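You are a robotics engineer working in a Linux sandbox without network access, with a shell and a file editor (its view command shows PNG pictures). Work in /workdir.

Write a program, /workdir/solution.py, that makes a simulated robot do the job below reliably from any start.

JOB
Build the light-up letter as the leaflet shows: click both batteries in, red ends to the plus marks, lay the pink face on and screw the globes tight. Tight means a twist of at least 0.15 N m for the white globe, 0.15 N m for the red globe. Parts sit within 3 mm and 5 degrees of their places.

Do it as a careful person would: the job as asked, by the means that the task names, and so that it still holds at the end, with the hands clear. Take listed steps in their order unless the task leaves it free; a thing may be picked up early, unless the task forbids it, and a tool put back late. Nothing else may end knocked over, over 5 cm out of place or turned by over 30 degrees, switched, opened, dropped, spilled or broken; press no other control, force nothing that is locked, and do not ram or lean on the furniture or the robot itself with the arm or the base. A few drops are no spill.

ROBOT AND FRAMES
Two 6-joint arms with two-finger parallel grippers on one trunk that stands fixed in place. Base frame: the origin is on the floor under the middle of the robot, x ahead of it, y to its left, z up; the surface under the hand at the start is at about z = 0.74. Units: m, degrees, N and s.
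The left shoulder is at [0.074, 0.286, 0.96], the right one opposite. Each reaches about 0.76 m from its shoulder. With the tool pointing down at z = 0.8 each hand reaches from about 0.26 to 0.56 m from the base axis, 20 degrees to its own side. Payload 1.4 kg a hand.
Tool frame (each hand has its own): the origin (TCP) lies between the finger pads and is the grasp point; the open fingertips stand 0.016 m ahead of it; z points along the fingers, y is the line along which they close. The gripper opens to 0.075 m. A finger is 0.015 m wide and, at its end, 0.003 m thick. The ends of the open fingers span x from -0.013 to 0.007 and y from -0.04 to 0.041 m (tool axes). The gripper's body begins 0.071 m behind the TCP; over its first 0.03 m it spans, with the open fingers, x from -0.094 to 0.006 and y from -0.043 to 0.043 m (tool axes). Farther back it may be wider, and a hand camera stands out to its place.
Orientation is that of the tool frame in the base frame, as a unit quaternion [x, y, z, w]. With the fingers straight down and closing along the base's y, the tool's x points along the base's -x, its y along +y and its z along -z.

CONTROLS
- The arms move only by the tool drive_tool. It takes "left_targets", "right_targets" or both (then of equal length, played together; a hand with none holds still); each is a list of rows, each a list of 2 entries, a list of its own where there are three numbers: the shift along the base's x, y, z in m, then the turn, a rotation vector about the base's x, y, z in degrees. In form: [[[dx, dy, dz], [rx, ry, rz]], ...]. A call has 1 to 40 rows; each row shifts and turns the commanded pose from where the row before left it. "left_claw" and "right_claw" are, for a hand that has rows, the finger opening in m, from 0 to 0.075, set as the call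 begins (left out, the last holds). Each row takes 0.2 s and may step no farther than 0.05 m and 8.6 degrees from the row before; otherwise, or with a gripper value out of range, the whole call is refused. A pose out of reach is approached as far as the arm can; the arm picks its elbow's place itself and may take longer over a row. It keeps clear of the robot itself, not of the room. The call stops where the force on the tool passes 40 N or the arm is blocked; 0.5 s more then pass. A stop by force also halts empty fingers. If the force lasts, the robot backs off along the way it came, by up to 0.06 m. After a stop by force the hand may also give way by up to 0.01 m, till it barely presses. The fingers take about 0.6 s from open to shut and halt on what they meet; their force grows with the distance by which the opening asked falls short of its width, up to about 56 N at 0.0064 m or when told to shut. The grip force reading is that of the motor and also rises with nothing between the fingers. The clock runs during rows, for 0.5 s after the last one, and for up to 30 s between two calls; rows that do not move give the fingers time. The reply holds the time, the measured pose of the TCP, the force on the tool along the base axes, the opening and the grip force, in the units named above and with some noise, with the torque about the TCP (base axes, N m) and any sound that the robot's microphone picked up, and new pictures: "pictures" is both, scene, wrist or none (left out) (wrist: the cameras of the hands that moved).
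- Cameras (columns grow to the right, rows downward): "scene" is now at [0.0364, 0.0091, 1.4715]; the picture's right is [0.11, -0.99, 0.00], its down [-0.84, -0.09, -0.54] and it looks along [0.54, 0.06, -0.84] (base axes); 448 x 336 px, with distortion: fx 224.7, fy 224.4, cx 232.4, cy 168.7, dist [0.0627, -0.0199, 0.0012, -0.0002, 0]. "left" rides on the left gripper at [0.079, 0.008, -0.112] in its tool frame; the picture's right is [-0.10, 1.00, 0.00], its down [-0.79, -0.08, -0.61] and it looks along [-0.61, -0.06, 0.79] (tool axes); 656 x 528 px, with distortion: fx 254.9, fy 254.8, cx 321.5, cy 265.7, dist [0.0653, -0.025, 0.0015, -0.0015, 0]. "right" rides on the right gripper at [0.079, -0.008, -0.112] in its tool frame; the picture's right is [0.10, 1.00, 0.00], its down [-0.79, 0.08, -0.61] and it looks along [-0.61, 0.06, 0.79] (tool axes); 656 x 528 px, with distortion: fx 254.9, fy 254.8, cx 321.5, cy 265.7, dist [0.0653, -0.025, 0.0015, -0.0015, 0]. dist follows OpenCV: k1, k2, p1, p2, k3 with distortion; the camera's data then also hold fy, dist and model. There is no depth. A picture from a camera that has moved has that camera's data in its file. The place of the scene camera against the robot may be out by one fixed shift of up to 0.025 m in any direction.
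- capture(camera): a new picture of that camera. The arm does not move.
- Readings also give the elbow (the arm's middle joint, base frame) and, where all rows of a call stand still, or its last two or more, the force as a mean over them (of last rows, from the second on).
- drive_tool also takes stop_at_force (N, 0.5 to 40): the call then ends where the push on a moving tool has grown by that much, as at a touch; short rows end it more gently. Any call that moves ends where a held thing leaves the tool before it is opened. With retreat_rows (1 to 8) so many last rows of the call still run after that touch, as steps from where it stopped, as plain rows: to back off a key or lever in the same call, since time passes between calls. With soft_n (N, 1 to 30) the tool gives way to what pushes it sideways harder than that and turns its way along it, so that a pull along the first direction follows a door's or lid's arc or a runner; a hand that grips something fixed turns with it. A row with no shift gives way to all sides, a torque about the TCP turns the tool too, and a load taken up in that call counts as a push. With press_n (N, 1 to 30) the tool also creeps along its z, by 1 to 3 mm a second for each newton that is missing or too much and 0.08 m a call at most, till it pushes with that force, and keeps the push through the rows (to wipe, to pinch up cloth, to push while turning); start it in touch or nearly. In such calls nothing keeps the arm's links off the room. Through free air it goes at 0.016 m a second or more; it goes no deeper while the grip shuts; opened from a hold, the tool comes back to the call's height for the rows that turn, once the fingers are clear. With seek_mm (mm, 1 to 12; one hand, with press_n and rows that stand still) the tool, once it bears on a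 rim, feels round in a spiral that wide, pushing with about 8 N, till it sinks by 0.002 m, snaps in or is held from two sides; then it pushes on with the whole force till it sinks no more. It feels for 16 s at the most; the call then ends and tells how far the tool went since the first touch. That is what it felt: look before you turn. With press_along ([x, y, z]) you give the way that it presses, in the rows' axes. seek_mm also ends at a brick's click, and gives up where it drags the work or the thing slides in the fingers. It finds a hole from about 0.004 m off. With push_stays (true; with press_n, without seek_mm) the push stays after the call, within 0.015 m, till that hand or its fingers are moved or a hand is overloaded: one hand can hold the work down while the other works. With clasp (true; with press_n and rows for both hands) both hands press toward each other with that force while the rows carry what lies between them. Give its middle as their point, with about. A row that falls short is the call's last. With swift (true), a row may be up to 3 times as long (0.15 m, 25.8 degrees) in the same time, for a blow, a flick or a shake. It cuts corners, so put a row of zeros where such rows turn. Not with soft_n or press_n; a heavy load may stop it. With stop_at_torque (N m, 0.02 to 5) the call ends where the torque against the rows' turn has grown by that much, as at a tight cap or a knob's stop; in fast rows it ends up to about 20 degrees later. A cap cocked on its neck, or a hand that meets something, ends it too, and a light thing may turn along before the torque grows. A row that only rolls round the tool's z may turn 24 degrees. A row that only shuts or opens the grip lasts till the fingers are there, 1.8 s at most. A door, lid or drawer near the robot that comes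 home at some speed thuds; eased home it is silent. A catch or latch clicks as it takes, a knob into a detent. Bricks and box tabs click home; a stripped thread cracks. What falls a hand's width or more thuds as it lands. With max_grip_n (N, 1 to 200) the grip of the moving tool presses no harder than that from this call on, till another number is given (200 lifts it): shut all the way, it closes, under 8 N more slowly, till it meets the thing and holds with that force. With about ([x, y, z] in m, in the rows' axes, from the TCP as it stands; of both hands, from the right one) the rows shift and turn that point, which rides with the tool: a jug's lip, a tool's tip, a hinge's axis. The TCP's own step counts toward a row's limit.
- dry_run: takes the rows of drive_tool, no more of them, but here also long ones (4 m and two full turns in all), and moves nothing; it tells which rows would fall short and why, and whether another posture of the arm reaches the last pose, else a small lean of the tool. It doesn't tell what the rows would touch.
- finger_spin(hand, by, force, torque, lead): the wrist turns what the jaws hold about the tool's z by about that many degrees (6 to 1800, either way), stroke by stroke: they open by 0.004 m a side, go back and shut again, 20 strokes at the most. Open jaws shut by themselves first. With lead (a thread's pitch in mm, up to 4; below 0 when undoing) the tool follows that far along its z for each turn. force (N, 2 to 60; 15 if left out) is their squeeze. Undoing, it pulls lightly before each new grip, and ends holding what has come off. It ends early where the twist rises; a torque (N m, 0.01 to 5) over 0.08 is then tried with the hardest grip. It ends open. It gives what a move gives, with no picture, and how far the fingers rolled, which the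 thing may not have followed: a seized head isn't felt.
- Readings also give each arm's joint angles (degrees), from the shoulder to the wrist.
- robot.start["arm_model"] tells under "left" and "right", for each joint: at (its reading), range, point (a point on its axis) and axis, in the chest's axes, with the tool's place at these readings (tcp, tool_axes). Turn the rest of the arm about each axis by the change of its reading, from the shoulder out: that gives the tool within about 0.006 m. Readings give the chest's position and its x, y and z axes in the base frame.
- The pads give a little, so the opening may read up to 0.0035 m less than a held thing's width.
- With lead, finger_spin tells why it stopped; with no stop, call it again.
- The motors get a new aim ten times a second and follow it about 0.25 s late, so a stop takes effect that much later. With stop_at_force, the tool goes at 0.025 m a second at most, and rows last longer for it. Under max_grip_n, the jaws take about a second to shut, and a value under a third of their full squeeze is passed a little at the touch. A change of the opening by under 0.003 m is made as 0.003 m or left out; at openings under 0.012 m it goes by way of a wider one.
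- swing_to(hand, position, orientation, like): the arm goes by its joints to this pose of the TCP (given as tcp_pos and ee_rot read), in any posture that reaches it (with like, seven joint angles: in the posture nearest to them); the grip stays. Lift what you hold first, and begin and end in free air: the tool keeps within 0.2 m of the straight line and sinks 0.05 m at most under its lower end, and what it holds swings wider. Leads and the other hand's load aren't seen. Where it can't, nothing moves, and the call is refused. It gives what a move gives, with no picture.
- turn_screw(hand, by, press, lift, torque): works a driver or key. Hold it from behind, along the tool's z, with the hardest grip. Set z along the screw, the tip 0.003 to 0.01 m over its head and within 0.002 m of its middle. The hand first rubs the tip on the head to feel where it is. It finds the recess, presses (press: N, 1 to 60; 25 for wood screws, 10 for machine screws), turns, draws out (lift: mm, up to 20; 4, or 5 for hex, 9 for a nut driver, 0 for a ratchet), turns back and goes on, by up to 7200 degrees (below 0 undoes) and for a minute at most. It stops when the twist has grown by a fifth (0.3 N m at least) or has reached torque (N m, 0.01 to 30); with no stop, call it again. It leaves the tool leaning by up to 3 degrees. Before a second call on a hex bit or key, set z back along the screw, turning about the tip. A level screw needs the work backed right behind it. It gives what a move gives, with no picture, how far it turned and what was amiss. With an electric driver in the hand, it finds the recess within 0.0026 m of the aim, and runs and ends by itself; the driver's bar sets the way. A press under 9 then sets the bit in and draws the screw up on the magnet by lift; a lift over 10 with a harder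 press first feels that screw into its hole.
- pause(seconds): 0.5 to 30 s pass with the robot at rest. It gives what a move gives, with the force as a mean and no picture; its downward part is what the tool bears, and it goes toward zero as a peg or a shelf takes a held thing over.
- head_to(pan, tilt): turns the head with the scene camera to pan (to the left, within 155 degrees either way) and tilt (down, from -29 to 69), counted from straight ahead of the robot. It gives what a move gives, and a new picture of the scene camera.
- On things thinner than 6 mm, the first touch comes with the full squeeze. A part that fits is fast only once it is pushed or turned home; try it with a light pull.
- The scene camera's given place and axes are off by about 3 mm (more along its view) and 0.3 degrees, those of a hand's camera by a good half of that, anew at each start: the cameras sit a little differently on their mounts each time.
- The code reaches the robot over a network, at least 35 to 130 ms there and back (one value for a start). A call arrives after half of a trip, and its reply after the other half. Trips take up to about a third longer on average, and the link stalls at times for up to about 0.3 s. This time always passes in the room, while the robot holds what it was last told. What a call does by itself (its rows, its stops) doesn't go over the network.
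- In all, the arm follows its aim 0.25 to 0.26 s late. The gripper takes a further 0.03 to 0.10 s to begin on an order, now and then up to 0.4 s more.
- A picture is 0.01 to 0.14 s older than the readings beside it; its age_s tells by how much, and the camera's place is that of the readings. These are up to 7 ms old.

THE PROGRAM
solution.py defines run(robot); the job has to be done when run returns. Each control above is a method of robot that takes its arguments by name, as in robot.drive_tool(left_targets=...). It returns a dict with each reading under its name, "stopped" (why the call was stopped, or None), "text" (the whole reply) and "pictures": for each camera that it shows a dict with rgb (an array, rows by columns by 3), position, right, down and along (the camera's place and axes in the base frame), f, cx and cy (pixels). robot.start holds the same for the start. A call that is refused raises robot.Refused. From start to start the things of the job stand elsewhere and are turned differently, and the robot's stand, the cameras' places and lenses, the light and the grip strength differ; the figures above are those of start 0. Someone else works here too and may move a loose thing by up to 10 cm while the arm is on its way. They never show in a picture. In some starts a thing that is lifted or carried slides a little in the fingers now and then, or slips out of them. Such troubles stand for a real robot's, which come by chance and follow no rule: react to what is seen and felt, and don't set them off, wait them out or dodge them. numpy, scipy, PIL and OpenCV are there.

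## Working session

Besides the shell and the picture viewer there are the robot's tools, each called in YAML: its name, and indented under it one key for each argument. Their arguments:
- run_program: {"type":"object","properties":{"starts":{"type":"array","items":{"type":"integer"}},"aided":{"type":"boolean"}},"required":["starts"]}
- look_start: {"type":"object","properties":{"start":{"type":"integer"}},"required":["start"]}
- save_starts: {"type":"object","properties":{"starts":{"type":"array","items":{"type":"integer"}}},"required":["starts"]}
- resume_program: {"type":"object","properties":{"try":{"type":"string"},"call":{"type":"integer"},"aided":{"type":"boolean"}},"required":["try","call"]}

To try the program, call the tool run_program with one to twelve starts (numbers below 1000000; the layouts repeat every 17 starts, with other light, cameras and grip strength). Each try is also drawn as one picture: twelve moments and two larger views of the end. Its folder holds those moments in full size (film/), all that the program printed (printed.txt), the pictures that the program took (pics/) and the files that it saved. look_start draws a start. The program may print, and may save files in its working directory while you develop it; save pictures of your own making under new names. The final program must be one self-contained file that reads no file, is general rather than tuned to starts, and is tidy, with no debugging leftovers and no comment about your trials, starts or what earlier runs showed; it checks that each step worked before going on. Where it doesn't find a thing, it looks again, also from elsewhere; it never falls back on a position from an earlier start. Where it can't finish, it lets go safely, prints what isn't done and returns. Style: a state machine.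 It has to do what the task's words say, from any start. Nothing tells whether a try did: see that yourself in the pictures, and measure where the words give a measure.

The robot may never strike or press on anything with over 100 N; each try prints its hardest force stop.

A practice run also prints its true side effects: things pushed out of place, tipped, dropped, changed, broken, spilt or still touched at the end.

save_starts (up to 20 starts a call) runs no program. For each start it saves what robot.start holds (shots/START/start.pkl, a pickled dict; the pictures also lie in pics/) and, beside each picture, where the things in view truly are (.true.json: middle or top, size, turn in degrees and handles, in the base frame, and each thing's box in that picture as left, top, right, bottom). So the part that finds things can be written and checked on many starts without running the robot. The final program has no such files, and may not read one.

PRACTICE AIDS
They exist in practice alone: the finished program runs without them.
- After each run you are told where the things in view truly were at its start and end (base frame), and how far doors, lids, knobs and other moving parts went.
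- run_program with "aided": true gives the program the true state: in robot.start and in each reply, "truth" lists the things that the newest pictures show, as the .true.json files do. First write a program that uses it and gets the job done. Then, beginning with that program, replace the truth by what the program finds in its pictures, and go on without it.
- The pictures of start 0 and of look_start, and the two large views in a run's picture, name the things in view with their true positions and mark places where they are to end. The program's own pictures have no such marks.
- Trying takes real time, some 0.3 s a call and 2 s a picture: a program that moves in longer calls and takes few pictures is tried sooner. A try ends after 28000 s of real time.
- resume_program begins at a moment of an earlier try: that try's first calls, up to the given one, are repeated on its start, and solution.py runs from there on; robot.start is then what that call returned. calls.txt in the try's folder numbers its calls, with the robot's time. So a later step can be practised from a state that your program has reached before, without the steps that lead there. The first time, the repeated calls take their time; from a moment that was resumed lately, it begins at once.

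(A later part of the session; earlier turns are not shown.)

```bash
cd /workdir; wc -l src/*.py; cat src/a_geometry.py src/b_models.py
```

```text
  127 src/a_geometry.py
  146 src/b_models.py
  114 src/c_view.py
  148 src/d_arm.py
  125 src/e_search.py
  132 src/f_rig.py
  275 src/g_bench.py
  166 src/h_plan.py
  316 src/i_job.py
 1549 total
"""Builds the light-up letter: batteries, face, white globes, red globes.

Everything is planned in the kit frame: its origin lies on the work board under
the middle of the J's bend, x runs along the stem and z points up.  Poses are
4 x 4 matrices, lengths metres and angles radians unless said otherwise.
"""
import cv2
import numpy as np
from scipy.linalg import block_diag
from scipy.ndimage import gaussian_filter1d
from scipy.optimize import linear_sum_assignment
from scipy.spatial.transform import Rotation

# ---------------------------------------------------------------- the kit

BOARD = (-0.0977, 0.2011, 0.3797)          # near edge, far edge, half width
BOARD_THICK = 0.009
# Blocks glued to the board (x from, x to, y from, y to, height): the shell's chocks and the face's rests.
BLOCKS = np.array([[29, 152, -91, -80, 6], [91, 152, -24, -13, 6], [-91, -80, -23, 23, 6], [-6, 22, 80, 91, 6],
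                   [183, 194, -74, -30, 6], [112, 124, 186, 220, 9], [33, 45, 186, 220, 9],
                   [-42, -30, 205, 233, 9], [-38, -26, 280, 308, 9]]) / 1000
OUTER, INNER = 0.0791, 0.0248              # radii of the J's bend
STEM_END, HOOK_END = 0.1821, 0.0220
WALL, RIM = 0.0037, 0.0252
FACE_THICK, FACE_SEAT = 0.008, 0.0256
POSTS = np.array([[0.160, -0.052], [0.080, -0.052], [0.0, -0.052], [-0.052, 0.0], [0.0, 0.052]])
POST_COLOURS = ("white", "red", "white", "red", "white")    # as on the leaflet
THREAD_RADIUS, THREAD_TOP, POST_TOP = 0.005, 0.043, 0.049
HOLE_RADIUS = 0.00527
HOLDERS = np.array([[0.120, -0.052], [0.040, -0.052]])
BED, PLUS_OFFSET = 0.0073, 0.011
CELL_RADIUS, CELL_CAP = 0.0071, 0.0047                      # the cap is the bare end at its foot
CELL_FOOT, CELL_BAND, CELL_HEAD = -0.025, 0.0074, 0.0238    # blue from foot to band, then red
GLOBE_RADIUS, GLOBE_HEIGHT = 0.01675, 0.021                 # height of its middle over its foot

# Outline of one finger (tool axes, y counted outward from the pad).
FINGER = np.array([[-45.79, 2.13, -29.72], [-17.64, 0.22, 1.28], [-4.95, 0.27, 15.63],
                   [5.57, 0.40, 15.92], [5.96, 2.85, 15.22], [6.17, 7.51, -11.99],
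                   [6.01, 23.58, -49.97], [3.87, 25.14, -68.28]]) / 1000
FINGER_TIP = 0.016

UP = np.array([0.0, 0.0, 1.0])
DEG = np.pi / 180


# ---------------------------------------------------------------- geometry

def rot(vector):
    return cv2.Rodrigues(np.array(vector, float))[0]


def rotvec(matrix):
    return cv2.Rodrigues(np.ascontiguousarray(matrix[:3, :3]))[0].ravel()


def unit(vector):
    return vector / np.maximum(np.linalg.norm(vector, axis=-1, keepdims=True), 1e-12)


def wrap(angle):
    return (angle + np.pi) % (2 * np.pi) - np.pi


def pose_of(place=(0, 0, 0), axes=None):
    pose = np.eye(4)
    pose[:3, 3] = place
    if axes is not None:
        pose[:3, :3] = axes
    return pose


def inverse(pose):
    return pose_of(-pose[:3, :3].T @ pose[:3, 3], pose[:3, :3].T)


def apply(pose, points):
    return np.asarray(points) @ pose[:3, :3].T + pose[:3, 3]


def moved(pose, step):
    """Shifts a pose by step[:3] and turns it about its own origin by step[3:]."""
    return pose_of(pose[:3, 3] + step[:3], rot(step[3:]) @ pose[:3, :3])


def gap(first, second):
    """The step that takes the first pose to the second."""
    return np.r_[second[:3, 3] - first[:3, 3], rotvec(second[:3, :3] @ first[:3, :3].T)]


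def raised(pose, height):
    return pose_of(pose[:3, 3] + UP * height, pose[:3, :3])


def spun(pose, middle, angle):
    """Turns a pose about the upright line through a point."""
    turn = rot(UP * angle)
    return pose_of(middle + turn @ (pose[:3, 3] - middle), turn @ pose[:3, :3])


def heading_of(vector):
    return np.arctan2(vector[1], vector[0])


def heading(pose):
    return heading_of(pose[:, 0])


def bearing_of(tool):
    return np.arctan2(-tool[0, 1], tool[1, 1])


def lean_of(tool):
    return np.arctan2(-tool[2, 0], -tool[2, 2])


def tool_axes(bearing, lean):
    """Fingers down, leaning forward along a bearing, closing level and across it."""
    return rot(UP * bearing) @ rot([0, -lean, 0]) @ np.diag([-1.0, 1.0, -1.0])


def spread(shift, turn, frame=np.eye(4)):
    """Information matrix of a pose known to within these sigmas (mm, degrees) along a frame's axes."""
    sigmas = np.r_[np.broadcast_to(shift, 3) / 1000, np.broadcast_to(turn, 3) * DEG]
    axes = np.kron(np.eye(2), frame[:3, :3])
    return axes @ np.diag(sigmas ** -2.0) @ axes.T


# ---------------------------------------------------------------- edge models
# An edge model is an array of rows: point, tangent, colour.  Seen from the
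# camera, the picture's share of that colour rises to the left of the tangent.

BRIGHT, DARK = (0.33, 0.33, 0.33), (-0.33, -0.33, -0.33)
BLUISH, PALE, BROWN = (0, 0, 1), (-0.3, 0, 1), (0.6, 0, -0.8)
PINK, GREENISH = (0, -0.5, 1), (0, 0.6, 0.4)
RED, BLUE = (0.6, -1, 0.2), (-0.7, 0, 0.7)
ANY = (0, 0, 0)                                               # a change of any colour, either way


def line(first, second, count, margin=0.06):
    first, second = np.array(first, float), np.array(second, float)
    share = np.linspace(margin, 1 - margin, count)[:, None]
    return np.c_[first + (second - first) * share, np.tile(unit(second - first), (count, 1))]


def arc(middle, radius, begin, end, count, axes=((1, 0, 0), (0, 1, 0))):
    angle = (begin + (end - begin) * (np.arange(count) + 0.5) / count) * DEG
    cos, sin = np.cos(angle)[:, None], np.sin(angle)[:, None]
    first, second = np.array(axes, float)
    return np.c_[middle + radius * (cos * first + sin * second),
                 np.sign(end - begin) * (cos * second - sin * first)]


def letter(height, inset=0.0):
    """The outline of the J, counterclockwise."""
    out, inn, stem, hook = OUTER - inset, INNER + inset, STEM_END - inset, HOOK_END - inset
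    middle = UP * height
    parts = [line([0, -out, 0], [stem, -out, 0], 45, 0.015), line([stem, -out, 0], [stem, -inn, 0], 12),
             line([stem, -inn, 0], [0, -inn, 0], 45, 0.015), arc(0, inn, -90, -270, 22),
             line([0, inn, 0], [hook, inn, 0], 5), line([hook, inn, 0], [hook, out, 0], 12),
             line([hook, out, 0], [0, out, 0], 5), arc(0, out, 90, 270, 60)]
    return np.vstack(parts) + np.r_[middle, 0, 0, 0]


def tinted(curve, colour, keep=slice(None)):
    return np.c_[curve, np.tile(colour, (len(curve), 1))][keep]


def facing(curve, eye):
    """How squarely the upright wall under a curve faces the eye."""
    return (np.cross(curve[:, 3:], UP) * unit(eye - curve[:, :3])).sum(1)


def rod_sides(first, second, radius, eye, count):
    """The two lines that bound a cylinder as seen from the eye."""
    along = unit(second - first)
    toward = eye - first - along * ((eye - first) @ along)
    share = radius / max(np.linalg.norm(toward), 1.01 * radius)
    front = unit(toward) * radius * share
    side = np.cross(along, unit(toward)) * radius * np.sqrt(1 - share ** 2)
    return np.vstack([line(first + front + side, second + front + side, count, 0.1),
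                      line(second + front - side, first + front - side, count, 0.1)])


def board_edges(eye):
    near, far, half = BOARD
    corners = [[near, -half, 0], [far, -half, 0], [far, half, 0], [near, half, 0]]
    rim = np.vstack([line(corners[k], corners[(k + 1) % 4], (16, 40)[k % 2]) for k in range(4)])
    return tinted(rim, BROWN, facing(rim, eye) < -0.05)


def foot_edges(eye):
    """Where the shell meets the board."""
    foot = letter(0)
    return tinted(foot, PALE, facing(foot, eye) > 0.25)


def plus_outline(middle, arm=0.006, half=0.0018):
    parts = []
    for quarter in range(4):
        turn = rot(UP * quarter * np.pi / 2)
        a, b, c, d = middle + np.array([[half, -half, 0], [arm, -half, 0],
                                        [arm, half, 0], [half, half, 0]]) @ turn.T
        parts += [line(a, b, 2, 0.35), line(b, c, 1, 0.5), line(c, d, 2, 0.35)]
    return np.vstack(parts)


def open_shell_edges(eye, empty_holders):
    rim, lip = letter(RIM), letter(RIM, WALL)
    parts = [tinted(rim, BLUISH, np.abs(facing(rim, eye)) > 0.08),
             tinted(lip, DARK, facing(lip, eye) < -0.2)]
    for (x, y), plus in empty_holders:
        bed = np.vstack([line([x - 0.012, y - 0.0067, BED], [x + 0.012, y - 0.0067, BED], 8),
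                         line([x + 0.012, y + 0.0067, BED], [x - 0.012, y + 0.0067, BED], 8)])
        parts.append(tinted(bed, DARK, facing(bed, eye) < 0.05))
        if plus:
            parts.append(tinted(plus_outline([x + plus * PLUS_OFFSET, y, BED]), RED))
    return np.vstack(parts)


def face_edges(eye, holes=True):
    """The face in its own frame, whose origin is on its underside."""
    top, bottom = letter(FACE_THICK), letter(0)
    front = facing(top, eye)
    parts = [tinted(top, BLUISH, front < 0), tinted(top, GREENISH, front > 0.3)]
    if holes:
        parts.append(tinted(bottom, PINK, front > 0.3))
        parts += [tinted(arc([x, y, FACE_THICK], HOLE_RADIUS, 360, 0, 12), GREENISH) for x, y in POSTS]
    return np.vstack(parts)


def globe_edges(eye, colour):
    """The outline of a globe in a frame at its middle."""
    share = GLOBE_RADIUS / max(np.linalg.norm(eye), 1.01 * GLOBE_RADIUS)
    toward = unit(eye)
    across = unit(np.cross([0.01, 0.02, 1], toward))
    ring = arc(toward * GLOBE_RADIUS * share, GLOBE_RADIUS * np.sqrt(1 - share ** 2), 0, 360, 60,
               (across, np.cross(toward, across)))
    return tinted(ring, colour)


def cell_edges(eye):
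    """A battery in a frame at its middle, with x toward its red end."""
    blue_end, band, red_end = (np.array([x, 0, 0]) for x in (CELL_FOOT, CELL_BAND, CELL_HEAD))
    toward = unit(eye * [0, 1, 1])
    axes = (toward, np.cross([1, 0, 0], toward))
    parts = [tinted(rod_sides(blue_end, band, CELL_RADIUS, eye, 14), BLUE),
             tinted(rod_sides(band, red_end, CELL_RADIUS, eye, 7), RED),
             tinted(arc(band, CELL_RADIUS, -65, 65, 12, axes), (0.7, 0, -0.7))]
    if eye[0] < CELL_HEAD:
        parts.append(tinted(arc(red_end, CELL_RADIUS, 60, -60, 12, axes), RED))
    if eye[0] > CELL_FOOT:
        parts.append(tinted(arc(blue_end, CELL_RADIUS, -60, 60, 12, axes), BLUE))
    elif unit(eye - blue_end)[0] < -0.45:
        parts.append(tinted(arc(blue_end, CELL_CAP, 0, 360, 24, axes), BLUE))
    else:
        parts.append(tinted(arc(blue_end, CELL_CAP, -50, 50, 10, axes), BLUE))
    return np.vstack(parts)


def finger_outline(width, side):
    return FINGER * [1, side, 1] + [0, side * width / 2, 0]


def finger_edges(width):
    parts = []
    for side in (-1, 1):
        corners = finger_outline(width, side)
        for k, count in enumerate((6, 6, 3, 1, 6, 10, 5)):
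            ends = corners[k:k + 2][::-side]
            parts.append(line(ends[0], ends[1], count, 0.15 if count > 1 else 0.5))
    return tinted(np.vstack(parts), DARK)
```

```bash
cd /workdir; cat src/c_view.py src/d_arm.py
```

```text
# ---------------------------------------------------------------- pictures

class Match:
    """The result of fitting a model to a picture."""

    def __init__(self, pose, information, inliers, sought):
        self.pose, self.information, self.inliers = pose, information, inliers
        self.share = inliers / max(sought, 1)

    def holds(self, inliers, share):
        return self.inliers >= inliers and self.share >= share


class View:
    """A picture, the pose of its camera and a mask of what the hand hides."""

    def __init__(self, picture):
        self.image = np.asarray(picture["rgb"], np.float32)
        axes = np.column_stack([picture["right"], picture["down"], picture["along"]])
        self.pose = pose_of(picture["position"], Rotation.from_matrix(axes).as_matrix())
        self.focal = np.array([picture["f"], picture.get("fy", picture["f"])])
        self.centre = np.array([picture["cx"], picture["cy"]])
        self.lens = np.array(picture.get("dist", np.zeros(5)), float)
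        self.hidden = np.zeros(self.image.shape[:2], np.uint8)

    @property
    def eye(self):
        return self.pose[:3, 3]

    def project(self, points):
        local = (np.asarray(points) - self.eye) @ self.pose[:3, :3]
        depth = np.maximum(local[..., 2], 1e-3)
        x, y = local[..., 0] / depth, local[..., 1] / depth
        r2 = np.minimum(x * x + y * y, 3.0)
        k1, k2, p1, p2, k3 = self.lens
        gain = 1 + r2 * (k1 + r2 * (k2 + r2 * k3))
        flat = np.stack([x * gain + 2 * p1 * x * y + p2 * (r2 + 2 * x * x),
                         y * gain + p1 * (r2 + 2 * y * y) + 2 * p2 * x * y], -1)
        flat[local[..., 2] < 0.01] = 20
        return np.clip(flat, -20, 20) * self.focal + self.centre

    def hide(self, points, margin=4):
        """Masks the convex hull of these points."""
        ahead = (points - self.eye) @ self.pose[:3, 2] > 0.012
        if ahead.sum() >= 3:
            hull = cv2.convexHull(np.round(self.project(points[ahead])).astype(np.int32))
            cv2.fillConvexPoly(self.hidden, hull, 1)
            cv2.polylines(self.hidden, [hull], True, 1, 2 * margin + 1)

    def hide_hand(self, tool, width):
        for side in (-1, 1):
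            outline = finger_outline(width, side)
            root = [[-0.09, side * width / 2, -0.07], [0.006, side * width / 2, -0.068]]
            self.hide(apply(tool, np.vstack([outline, root])))
        body = [[x, y, z] for x in (-0.09, 0.008) for y in (-0.052, 0.052) for z in (-0.066, -0.13)]
        self.hide(apply(tool, body))

    def sample(self, chart, points):
        """A chart's values at these points (rows by columns), and which of them are in sight."""
        pixels = self.project(points).astype(np.float32)
        seen = cv2.remap(self.hidden, pixels, None, cv2.INTER_NEAREST, borderValue=1) == 0
        return cv2.remap(chart, pixels, None, cv2.INTER_LINEAR), seen

    def find_edges(self, points, tangents, colours, reach):
        """Looks across each edge for the nearest strong rise of its colour."""
        pixels = self.project(points)
        along = unit(self.project(points + tangents * 2e-4) - pixels)
        normal = np.c_[along[:, 1], -along[:, 0]]
        steps = np.arange(-reach - 3, reach + 3.01, 0.5)
        track = (pixels[:, None] + normal[:, None] * steps[:, None]).astype(np.float32)
        beside = along[:, None].astype(np.float32)
        profile = sum(cv2.remap(self.image, track + k * beside, None, cv2.INTER_CUBIC,
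                                borderMode=cv2.BORDER_REPLICATE) for k in (-1, 0, 1)) / 3
        change = 2 * gaussian_filter1d(profile, 1.2, axis=1, order=1)
        slope = np.where(colours.any(1)[:, None], (change * colours[:, None]).sum(2), np.linalg.norm(change, axis=2) / 2)
        blocked = cv2.remap(self.hidden, track, None, cv2.INTER_NEAREST, borderValue=1) > 0
        peak = np.zeros_like(blocked)
        peak[:, 6:-6] = (slope[:, 6:-6] >= slope[:, 5:-7]) & (slope[:, 6:-6] > slope[:, 7:-5])
        score = slope * np.exp(-0.5 * (steps / reach) ** 2) * (peak & ~blocked)
        rows, best = np.arange(len(points)), np.clip(score.argmax(1), 1, len(steps) - 2)
        before, top, after = (slope[rows, best + k] for k in (-1, 0, 1))
        offset = steps[best] + 0.25 * (before - after) / np.minimum(before - 2 * top + after, -1e-6)
        seen = ~blocked[:, len(steps) // 2]
        return pixels + normal * offset[:, None], normal, seen & (score[rows, best] > 3), seen

    def fit(self, model, pose, prior, reach, blur=1.2, bloom=0.01):
        """Slides a rigid model onto the picture's edges, from coarse to fine.

        model(pose) gives the edges in its own frame; prior is the information
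        on the first pose.  In pixels, blur is the error allowed for in each
        edge, and bloom how far a soft picture may push all of them in or out.
        """
        first, prior, swell = pose, block_diag(prior, bloom ** -2), 0.0
        for span in [r for r in (24, 16, 10, 6, 4) if r <= reach] + [3, 2]:
            edges = model(pose)
            if len(edges) == 0:
                return Match(first, prior[:6, :6], 0, 0)
            hits, normal, found, seen = self.find_edges(
                apply(pose, edges[:, :3]), edges[:, 3:6] @ pose[:3, :3].T, edges[:, 6:], span)
            local, hits, normal = edges[found, :3], hits[found], normal[found]
            for scale in np.maximum(span * np.array([0.5, 0.3, 0.2, 0.15, 0.12]), 0.5):
                points = apply(pose, local)
                pixels = self.project(points)
                miss = ((pixels - hits) * normal).sum(1) + swell
                push = np.stack([((self.project(points + 1e-5 * axis) - pixels) * normal).sum(1)
                                 for axis in np.eye(3)], 1) / 1e-5
                slope = np.c_[push, np.cross(points - pose[:3, 3], push), np.full(len(push), span < 5)]
                weight = 1 / (1 + (miss / scale) ** 2) / blur ** 2
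                information = slope.T @ (slope * weight[:, None]) + prior
                step = np.linalg.solve(information, slope.T @ (weight * miss) + prior @ np.r_[gap(first, pose), swell])
                pose, swell = moved(pose, -step[:6]), swell - step[6]
        return Match(pose, information[:6, :6], int((np.abs(miss) < 1).sum()), int(seen.sum()))


# ---------------------------------------------------------------- arms

JOINTS = [0, 1, 3, 4, 5, 6]                                   # the third reading is a dummy
FRICTION = np.array([0.28, 0.52, 0.52, 0.50, 0.20, 0.30]) * DEG    # a moving joint's lag
PLAY = np.array([0.12, 0.06, 0.06, 0.12, 0.20, 0.20]) * DEG
STIFFNESS = np.array([80.0, 80.0, 80.0, 10.0, 10.0, 10.0])         # N m for each radian of lag
LINK_MASSES = np.array([0, 1.0, 1.0, 0.4, 0.3, 0.8])
GIVE = np.array([0, 0.08, 0.08, 0.28, 0.30, 0.05]) * DEG      # of the gears, for each N m


class Arm:
    """Kinematics of one arm, and a Kalman filter for what its readings miss.

    The state is the kit's place and heading, the joints' zero errors, their
    give under gravity and their play of the moment.
    """

    def __init__(self, start, side):
        model, chest = start["arm_model"][side], np.array(start["chest position"])
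        self.side = side
        self.zero = np.array(model["at"])[JOINTS] * DEG
        self.limits = np.array(model["range"], float)[JOINTS] * DEG
        self.limits[2, 0] = 20 * DEG                          # short of a straight elbow
        self.pivots = np.array(model["point"])[JOINTS] + chest
        self.axes = unit(np.array(model["axis"], float)[JOINTS])
        axes = Rotation.from_matrix(np.transpose(model["tool_axes"])).as_matrix()
        self.rest = pose_of(model["tcp"] + chest, axes)
        self.state = np.r_[np.zeros(10), GIVE, np.zeros(6)]
        self.covariance = np.diag(np.r_[0.03, 0.03, 0.004, 3 * DEG, np.array([1, 1, 1, 2, 2, 3]) * DEG,
                                        0.6 * GIVE + 1e-6, PLAY] ** 2)
        self.joints = self.zero
        self.read(start)
        self.aim = self.chain(self.joints)[0]                 # the pose last commanded
        self.bias = np.zeros(6)                               # what a command has to make up for
        self.push = 0                                         # the downward force last commanded
        self.mount = inverse(self.chain(self.joints)[0]) @ View(start["pictures"][side]).pose
        self.load = None

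    def chain(self, joints):
        """The tool's pose in the base frame, its Jacobian and the joints' places."""
        turn, shift, pivots, axes = np.eye(3), np.zeros(3), [], []
        for pivot, axis, angle in zip(self.pivots, self.axes, joints - self.zero):
            pivots.append(turn @ pivot + shift)
            axes.append(turn @ axis)
            step = rot(axes[-1] * angle)
            turn, shift = step @ turn, step @ (shift - pivots[-1]) + pivots[-1]
        pose, pivots, axes = pose_of(shift, turn) @ self.rest, np.array(pivots), np.array(axes)
        return pose, np.vstack([np.cross(axes, pose[:3, 3] - pivots).T, axes.T]), pivots

    def read(self, reply):
        """Takes in a reply; the finer reading of the TCP sharpens the joints' readings."""
        joints = np.array(reply[self.side + "_joint angles"])[JOINTS] * DEG
        pose, jacobian, _ = self.chain(joints)
        slope = jacobian[:3] / 1e-4
        miss = (reply[self.side + "_tcp_pos"] - pose[:3, 3]) / 1e-4
        joints = joints + np.linalg.solve(slope.T @ slope + np.eye(6) / 5e-4 ** 2, slope.T @ miss)
        keep = np.r_[np.ones(16), np.exp(-np.abs(joints - self.joints) / (4 * DEG))]
        self.state = self.state * keep
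        self.covariance = self.covariance * np.outer(keep, keep)
        self.covariance[16:, 16:] += np.diag((1 - keep[16:] ** 2) * PLAY ** 2)
        self.joints, self.width = joints, reply[self.side + "_width"]
        self.grip = reply[self.side + "_gripper_force"]
        self.force = np.array(reply.get(self.side + "_mean force", reply[self.side + "_wrist_force"]))
        self.moment = np.array(reply[self.side + "_moment"])

    def weight(self, joints):
        """The torque of gravity on each joint."""
        pose, jacobian, pivots = self.chain(joints)
        middles = (pivots + np.vstack([pivots[1:], pose[:3, 3]])) / 2
        mass = np.cumsum(LINK_MASSES[::-1])[::-1]
        moment = np.cumsum((LINK_MASSES[:, None] * middles)[::-1], 0)[::-1] - mass[:, None] * pivots
        return (np.cross(moment, -9.81 * UP) * jacobian[3:].T).sum(1)

    def error(self, joints):
        return self.state[4:10] + self.state[10:16] * self.weight(joints) + self.state[16:]

    @property
    def kit(self):
        return pose_of(self.state[:3], rot(UP * self.state[3]))

    def tool(self, joints=None):
        """Where the tool truly is, in the kit frame."""
        joints = self.joints if joints is None else joints
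        return inverse(self.kit) @ self.chain(joints + self.error(joints))[0]

    def solve(self, target, seed=None, margin=1.5 * DEG):
        """The readings at which the tool truly has this pose, or None if out of reach."""
        goal, scale = self.kit @ target, np.array([1, 1, 1, 0.3, 0.3, 0.3])
        if seed is None:
            azimuth, mirror = heading_of(goal[:2, 3] - self.pivots[0, :2]), self.axes[0, 2]
            roll = np.clip(mirror * wrap(azimuth - bearing_of(goal)), *self.limits[5])
            seed = [mirror * azimuth, 40 * DEG, 80 * DEG, 60 * DEG - lean_of(goal), 90 * DEG, roll]
        joints, last = np.array(seed), np.inf
        for _ in range(30):
            pose, jacobian, _ = self.chain(joints)
            miss, slope = gap(pose, goal) * scale, jacobian * scale[:, None]
            if np.linalg.norm(miss) < 2e-5:
                joints = joints - self.error(joints)
                inside = np.minimum(joints - self.limits[:, 0], self.limits[:, 1] - joints)
                return joints if inside.min() > margin and self.clears_trunk(goal) else None
            if np.linalg.norm(miss) > 0.97 * last:
                return None
            last = np.linalg.norm(miss)
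            step = np.linalg.solve(slope.T @ slope + 1e-5 * np.eye(6), slope.T @ miss)
            joints = joints + step * min(1, 0.4 / np.abs(step).max())
            joints = np.clip(joints, self.limits[:, 0], self.limits[:, 1])
        return None

    def clears_trunk(self, goal):
        eye = apply(goal, self.mount[:3, 3])
        return (goal[0, 3] > 0.235 or goal[2, 3] > 0.9) and (eye[0] > 0.2 or eye[2] > 0.88)

    def outward(self, place):
        """The bearing from the shoulder to a place in the kit frame."""
        return heading_of(place[:2] - apply(inverse(self.kit), self.pivots[0])[:2])

    def bearing_down(self, joints, force):
        """The command under which the tool, held at these joints, presses straight down."""
        return joints - force * self.chain(joints)[1][2] / STIFFNESS

    def camera_slope(self):
        """How the camera's pose in the kit frame depends on the state."""
        pose, jacobian, _ = self.chain(self.joints + self.error(self.joints))
        eye, back = apply(pose, self.mount[:3, 3]), self.kit[:3, :3].T
        shift = jacobian[:3] + np.cross(jacobian[3:].T, eye - pose[:3, 3]).T
        by_joint = np.vstack([back @ shift, back @ jacobian[3:]])
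        by_kit = np.zeros((6, 4))
        by_kit[:3, :3] = -back
        by_kit[:, 3] = -np.r_[np.cross(UP, apply(inverse(self.kit), eye)), UP]
        return np.c_[by_kit, by_joint, by_joint * self.weight(self.joints), by_joint]

    def camera_doubt(self):
        slope = self.camera_slope()
        return slope @ self.covariance @ slope.T + np.diag([2e-4] * 3 + [5e-4] * 3) ** 2

    def loosen(self, shift, turn):
        """Allows that the kit has moved by about so much."""
        self.covariance = self.covariance + np.diag(np.r_[shift, shift, shift / 2, turn, np.zeros(18)] ** 2)

    def learn(self, camera, information):
        """Takes in the camera pose that a fit reached from this arm's own estimate."""
        slope, doubt = self.camera_slope(), self.camera_doubt()
        gain = self.covariance @ slope.T @ np.linalg.inv(doubt)
        for _ in range(2):
            self.state = self.state + gain @ gap(self.tool() @ self.mount, camera)
        self.covariance = self.covariance - gain @ (doubt - np.linalg.inv(information)) @ gain.T
```

```bash
cd /workdir; cat src/e_search.py src/f_rig.py
```

```text
# ---------------------------------------------------------------- searching

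TABLE_HEIGHT = 0.74
AREA = (np.array([0.03, 0.0]), np.array([0.20, 0.48]))        # where loose parts are sought


def ramp(values, low, high):
    return np.clip((values - low) / (high - low), 0, 1)


def colour_charts(image):
    """How much each pixel looks like the board, or is white, red, blue or pink."""
    red, green, blue = np.moveaxis(cv2.GaussianBlur(image, (0, 0), 0.7) + 6, 2, 0)
    lit = ramp(np.maximum(red, blue), 30, 55)
    warmth = (red - blue) / (red + blue)
    return {"board": lit * ramp(warmth, 0.20, 0.30) * ramp(green / red, 0.50, 0.60) * ramp(green / blue, 1.1, 1.3),
            "white": ramp(blue, 50, 80) * ramp(warmth, 0.32, 0.22) * ramp(red / green, 0.85, 0.92)
            * ramp(green / blue, 0.92, 0.98),
            "red": lit * ramp(green / red, 0.55, 0.42) * ramp(blue / red, 0.60, 0.48),
            "blue": lit * ramp(blue / red, 1.25, 1.6),
            "pink": lit * ramp(blue / green, 0.93, 1.05) * ramp(red / green, 1.03, 1.10)}


def box(x0, x1, y0, y1):
    return np.array([[x0, y0], [x1, y0], [x1, y1], [x0, y1]])


def lattice(area, height, cell, border=0):
    ticks = [m + cell * np.arange(-int(s / cell) - border, int(s / cell) + border + 1) for m, s in zip(*area)]
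    return np.stack(np.meshgrid(*ticks, [height], indexing="ij"), -1)[:, :, 0]


def seek(view, stencils, height, area, cell, headings):
    """Lays the picture flat at a height and slides stencils over it.

    stencils gives for each colour a list of outlines with signed weights.  The
    result is the score and the best heading for each place, and the places.
    """
    size = max(np.linalg.norm(outline[:, :2], axis=1).max() for layers in stencils.values() for outline, _ in layers)
    radius = int(size / cell) + 1
    grid, charts, scores = lattice(area, height, cell, radius), colour_charts(view.image), 0
    for colour, layers in stencils.items():
        values, seen = view.sample(charts[colour], grid)
        flat, turned = ((2 * values - 1) * seen).astype(np.float32), []
        for angle in headings:
            stencil = np.zeros((2 * radius + 1, 2 * radius + 1), np.float32)
            for outline, weight in layers:
                corners = (outline[:, :2] @ rot(UP * angle)[:2, :2].T) / cell + radius
                cv2.fillPoly(stencil, [np.round(corners[:, ::-1] * 8).astype(np.int32)], weight, shift=3)
            for part in (stencil > 0, stencil < 0):
                stencil[part] /= 2 * np.abs(stencil[part]).sum()
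            turned.append(cv2.matchTemplate(flat, stencil, cv2.TM_CCORR))
        scores = scores + np.array(turned) / len(stencils)
    return scores.max(0), np.asarray(headings)[scores.argmax(0)], grid[radius:-radius, radius:-radius]


def best_poses(result, least, count=1, apart=0.02):
    """The highest peaks of a search, as level poses."""
    scores, headings, places = result
    scores, found = scores.copy(), []
    while len(found) < count and scores.max() > least:
        peak = np.unravel_index(scores.argmax(), scores.shape)
        found.append(pose_of(places[peak], rot(UP * headings[peak])))
        scores[np.linalg.norm(places - places[peak], axis=2) < apart] = -1
    return found


def seek_kit(view, height, area, headings):
    """The brown board with the shell on it."""
    near, far, half = BOARD
    lift = (view.eye[2] - height) / (view.eye[2] - height - RIM / 2)
    shell = letter(0)[:, :2] * lift + (1 - lift) * (view.eye[:2] - area[0])
    layers = [(box(near - 0.03, far + 0.015, -half - 0.03, half + 0.03), -1), (box(near, far, -half, half), 1),
              (letter(0, -0.03), 4), (shell, -4)]
    return seek(view, {"board": layers}, height, area, 0.005, headings)


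def seek_face(view):
    layers = [(letter(0, -0.02), -1), (letter(0), 1)]
    return seek(view, {"pink": layers}, 1.5 * FACE_THICK, AREA, 0.004, np.arange(0, 360, 4) * DEG)


def seek_cells(view):
    around = (box(-0.032, 0.032, -0.013, 0.013), -1)
    stencils = {"blue": [around, (box(CELL_FOOT, CELL_BAND, -0.006, 0.006), 1)],
                "red": [around, (box(CELL_BAND, CELL_HEAD, -0.006, 0.006), 1)]}
    return seek(view, stencils, 0.010, AREA, 0.002, np.arange(0, 360, 10) * DEG)


def seek_globes(view, colour):
    """Round patches of a colour that have the size of a globe standing there."""
    places, chart = lattice(AREA, GLOBE_HEIGHT, 0.003), colour_charts(view.image)[colour]
    toward = unit(view.eye - places)
    across = unit(np.cross([0.01, 0.02, 1], toward))
    upward, means = np.cross(toward, across), []
    for radii in ((0.35, 0.8), (1.3,)):
        samples = [view.sample(chart, places + GLOBE_RADIUS * r * (np.cos(a) * across + np.sin(a) * upward))
                   for r in radii for a in np.arange(0, 360, 30) * DEG]
        values, seen = np.array(samples).swapaxes(0, 1)
        means.append(np.where(seen.mean(0) > 0.55, (values * seen).sum(0) / (seen.sum(0) + 1e-6), np.nan))
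    return np.nan_to_num(means[0] - means[1]), np.zeros(places.shape[:2]), places


def seek_parts(view, kind):
    """Rough poses of what looks like a part of this kind."""
    if kind == "face":
        return best_poses(seek_face(view), 0.4)
    if kind == "cell":
        return best_poses(seek_cells(view), 0.45, 3)
    return best_poses(seek_globes(view, kind), 0.5, 5, 0.03)


def plus_end(view, holder):
    """Which end of an empty holder bears the red plus mark: 1, -1, or 0 if that is unclear."""
    red, green, _ = np.moveaxis(view.image + 6, 2, 0)
    redness = []
    for end in (1, -1):
        patch = lattice((holder + [end * PLUS_OFFSET, 0], (0.005, 0.005)), BED, 0.0005)
        values, seen = view.sample((red - green) / (red + green), patch)
        if seen.mean() < 0.9:
            return 0
        redness.append(np.percentile(values, 80))
    return int(np.sign(redness[0] - redness[1])) if abs(redness[0] - redness[1]) > 0.12 else 0


# ---------------------------------------------------------------- moving

ROW_TURN = 8.5 * DEG


class Setback(Exception):
    """A step did not work out."""


class Rig:
    """The robot, driven in joint space through its Cartesian rows."""

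    def __init__(self, robot):
        self.robot, self.reply = robot, robot.start
        self.arms = {side: Arm(robot.start, side) for side in ("left", "right")}
        self.sounds = ""

    def take(self, reply):
        self.reply = reply
        self.sounds += "".join(text for text in reply["text"].splitlines() if text.startswith("heard"))
        for arm in self.arms.values():
            arm.read(reply)
        return reply

    def play(self, arm, track=(), width=None, **options):
        """Commands these joint angles, one to a row.  Gives the reason of a stop, if any."""
        rows = []
        for joints in track:
            goal = arm.chain(joints)[0]
            way = gap(arm.aim, goal)
            for left in range(int(max(np.linalg.norm(way[:3]) / 0.045, np.linalg.norm(way[3:]) / ROW_TURN)), -1, -1):
                step = gap(arm.aim, goal) / (left + 1)
                shift, turn = np.round(step[:3], 4), np.round(step[3:] / DEG, 2)    # as the robot rounds them
                rows.append([shift.tolist(), turn.tolist()])
                arm.aim = moved(arm.aim, np.r_[shift, turn * DEG])
        rows = rows or [[[0, 0, 0], [0, 0, 0]]]
        if width is not None:
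            options[arm.side + "_claw"] = float(width)
        for begin in range(0, len(rows), 40):
            options[arm.side + "_targets"] = rows[begin:begin + 40]
            reply = self.take(self.robot.drive_tool(**options))
            if reply["stopped"] or "out of reach" in reply["text"]:
                arm.aim = arm.chain(arm.joints)[0]
                return reply["stopped"] or "out of reach"
        return None

    @staticmethod
    def track(arm, targets, pace=0.03):
        """The joint angles along straight lines from where the arm is through these poses."""
        joints, pose, track = arm.joints, arm.tool(), []
        for target in targets:
            step = gap(pose, target)
            count = int(max(np.linalg.norm(step[:3]) / pace, np.linalg.norm(step[3:]) / (8.2 * DEG))) + 1
            for k in range(1, count + 1):
                solved = arm.solve(moved(pose, step * k / count), joints)
                if solved is not None:
                    joints = solved
                    track.append(joints)
                elif k == count:
                    raise Setback("a pose is out of reach")
            pose = target
        return track

    @staticmethod
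    def solve_all(arm, poses):
        """The joint angles for each of a row of poses that lie close together."""
        track = [arm.joints]
        for pose in poses:
            track.append(arm.solve(pose, track[-1]))
            if track[-1] is None:
                raise Setback("a pose is out of reach")
        return track[1:]

    def drive(self, arm, track, width=None, **options):
        arm.push = 0
        stop = self.play(arm, [joints + arm.bias for joints in track], width, **options)
        if stop:
            raise Setback("the arm was stopped: " + str(stop))

    def move(self, arm, *targets, width=None, pace=0.03):
        self.drive(arm, self.track(arm, targets, pace), width)

    def work_fingers(self, arm, width, force=200):
        self.play(arm, width=width, max_grip_n=force)

    @staticmethod
    def wiggle(joints, size=1.0, count=8):
        """A dying swing of every joint, which leaves it in the middle of its friction."""
        sway = FRICTION * np.array([2.6, 1.9, -1.9, 1.9, 3.0, 3.0]) * size
        return [joints + sway * (-1) ** k * (1 - k / count) for k in range(count + 1)]

    def settle(self, arm, *targets, within=0.001, tries=5, pace=0.02):
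        """Moves through free air to a pose, and closely as seen from above."""
        track = self.track(arm, targets, pace)
        goal = track[-1]
        for attempt in range(tries):
            self.drive(arm, track + self.wiggle(goal, (-1) ** attempt))
            arm.bias = arm.bias + np.clip(goal - arm.joints, -4 * DEG, 4 * DEG) * max(0.5 - 0.1 * attempt, 0.3)
            miss = gap(arm.tool(), targets[-1])[:3] * [1, 1, 0.4]
            if np.linalg.norm(miss) < within:
                break
            track = []

    @staticmethod
    def lead(arm, track):
        """A short track, with those joints that have far to go led against their friction."""
        way = np.clip((track[-1] - arm.joints) / (2 * FRICTION), -1, 1)
        return [joints + 0.6 * way * FRICTION for joints in track]

    def stroke(self, arm, *targets, pace=0.005):
        """A short straight move from a settled pose."""
        self.drive(arm, self.lead(arm, self.track(arm, targets, pace)))

    def press(self, arm, *steps):
        """Goes through (pose, force) steps, bearing down harder or less as it goes."""
        pose, force, poses, forces = arm.tool(), arm.push, [], []
        for target, push in steps:
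            step = gap(pose, target)
            count = int(max(np.linalg.norm(step[:3]) / 0.004, np.linalg.norm(step[3:]) / (5 * DEG),
                            abs(push - force) / 2.5)) + 1
            for share in np.arange(1, count + 1) / count:
                poses.append(moved(pose, step * share))
                forces.append(force + (push - force) * share)
            pose, force = target, push
        self.drive(arm, list(map(arm.bearing_down, self.solve_all(arm, poses), forces)))
        arm.push = force

    def relax(self, arm):
        """Takes the load off whatever the tool is bearing on."""
        self.drive(arm, [arm.joints] * 2)
```

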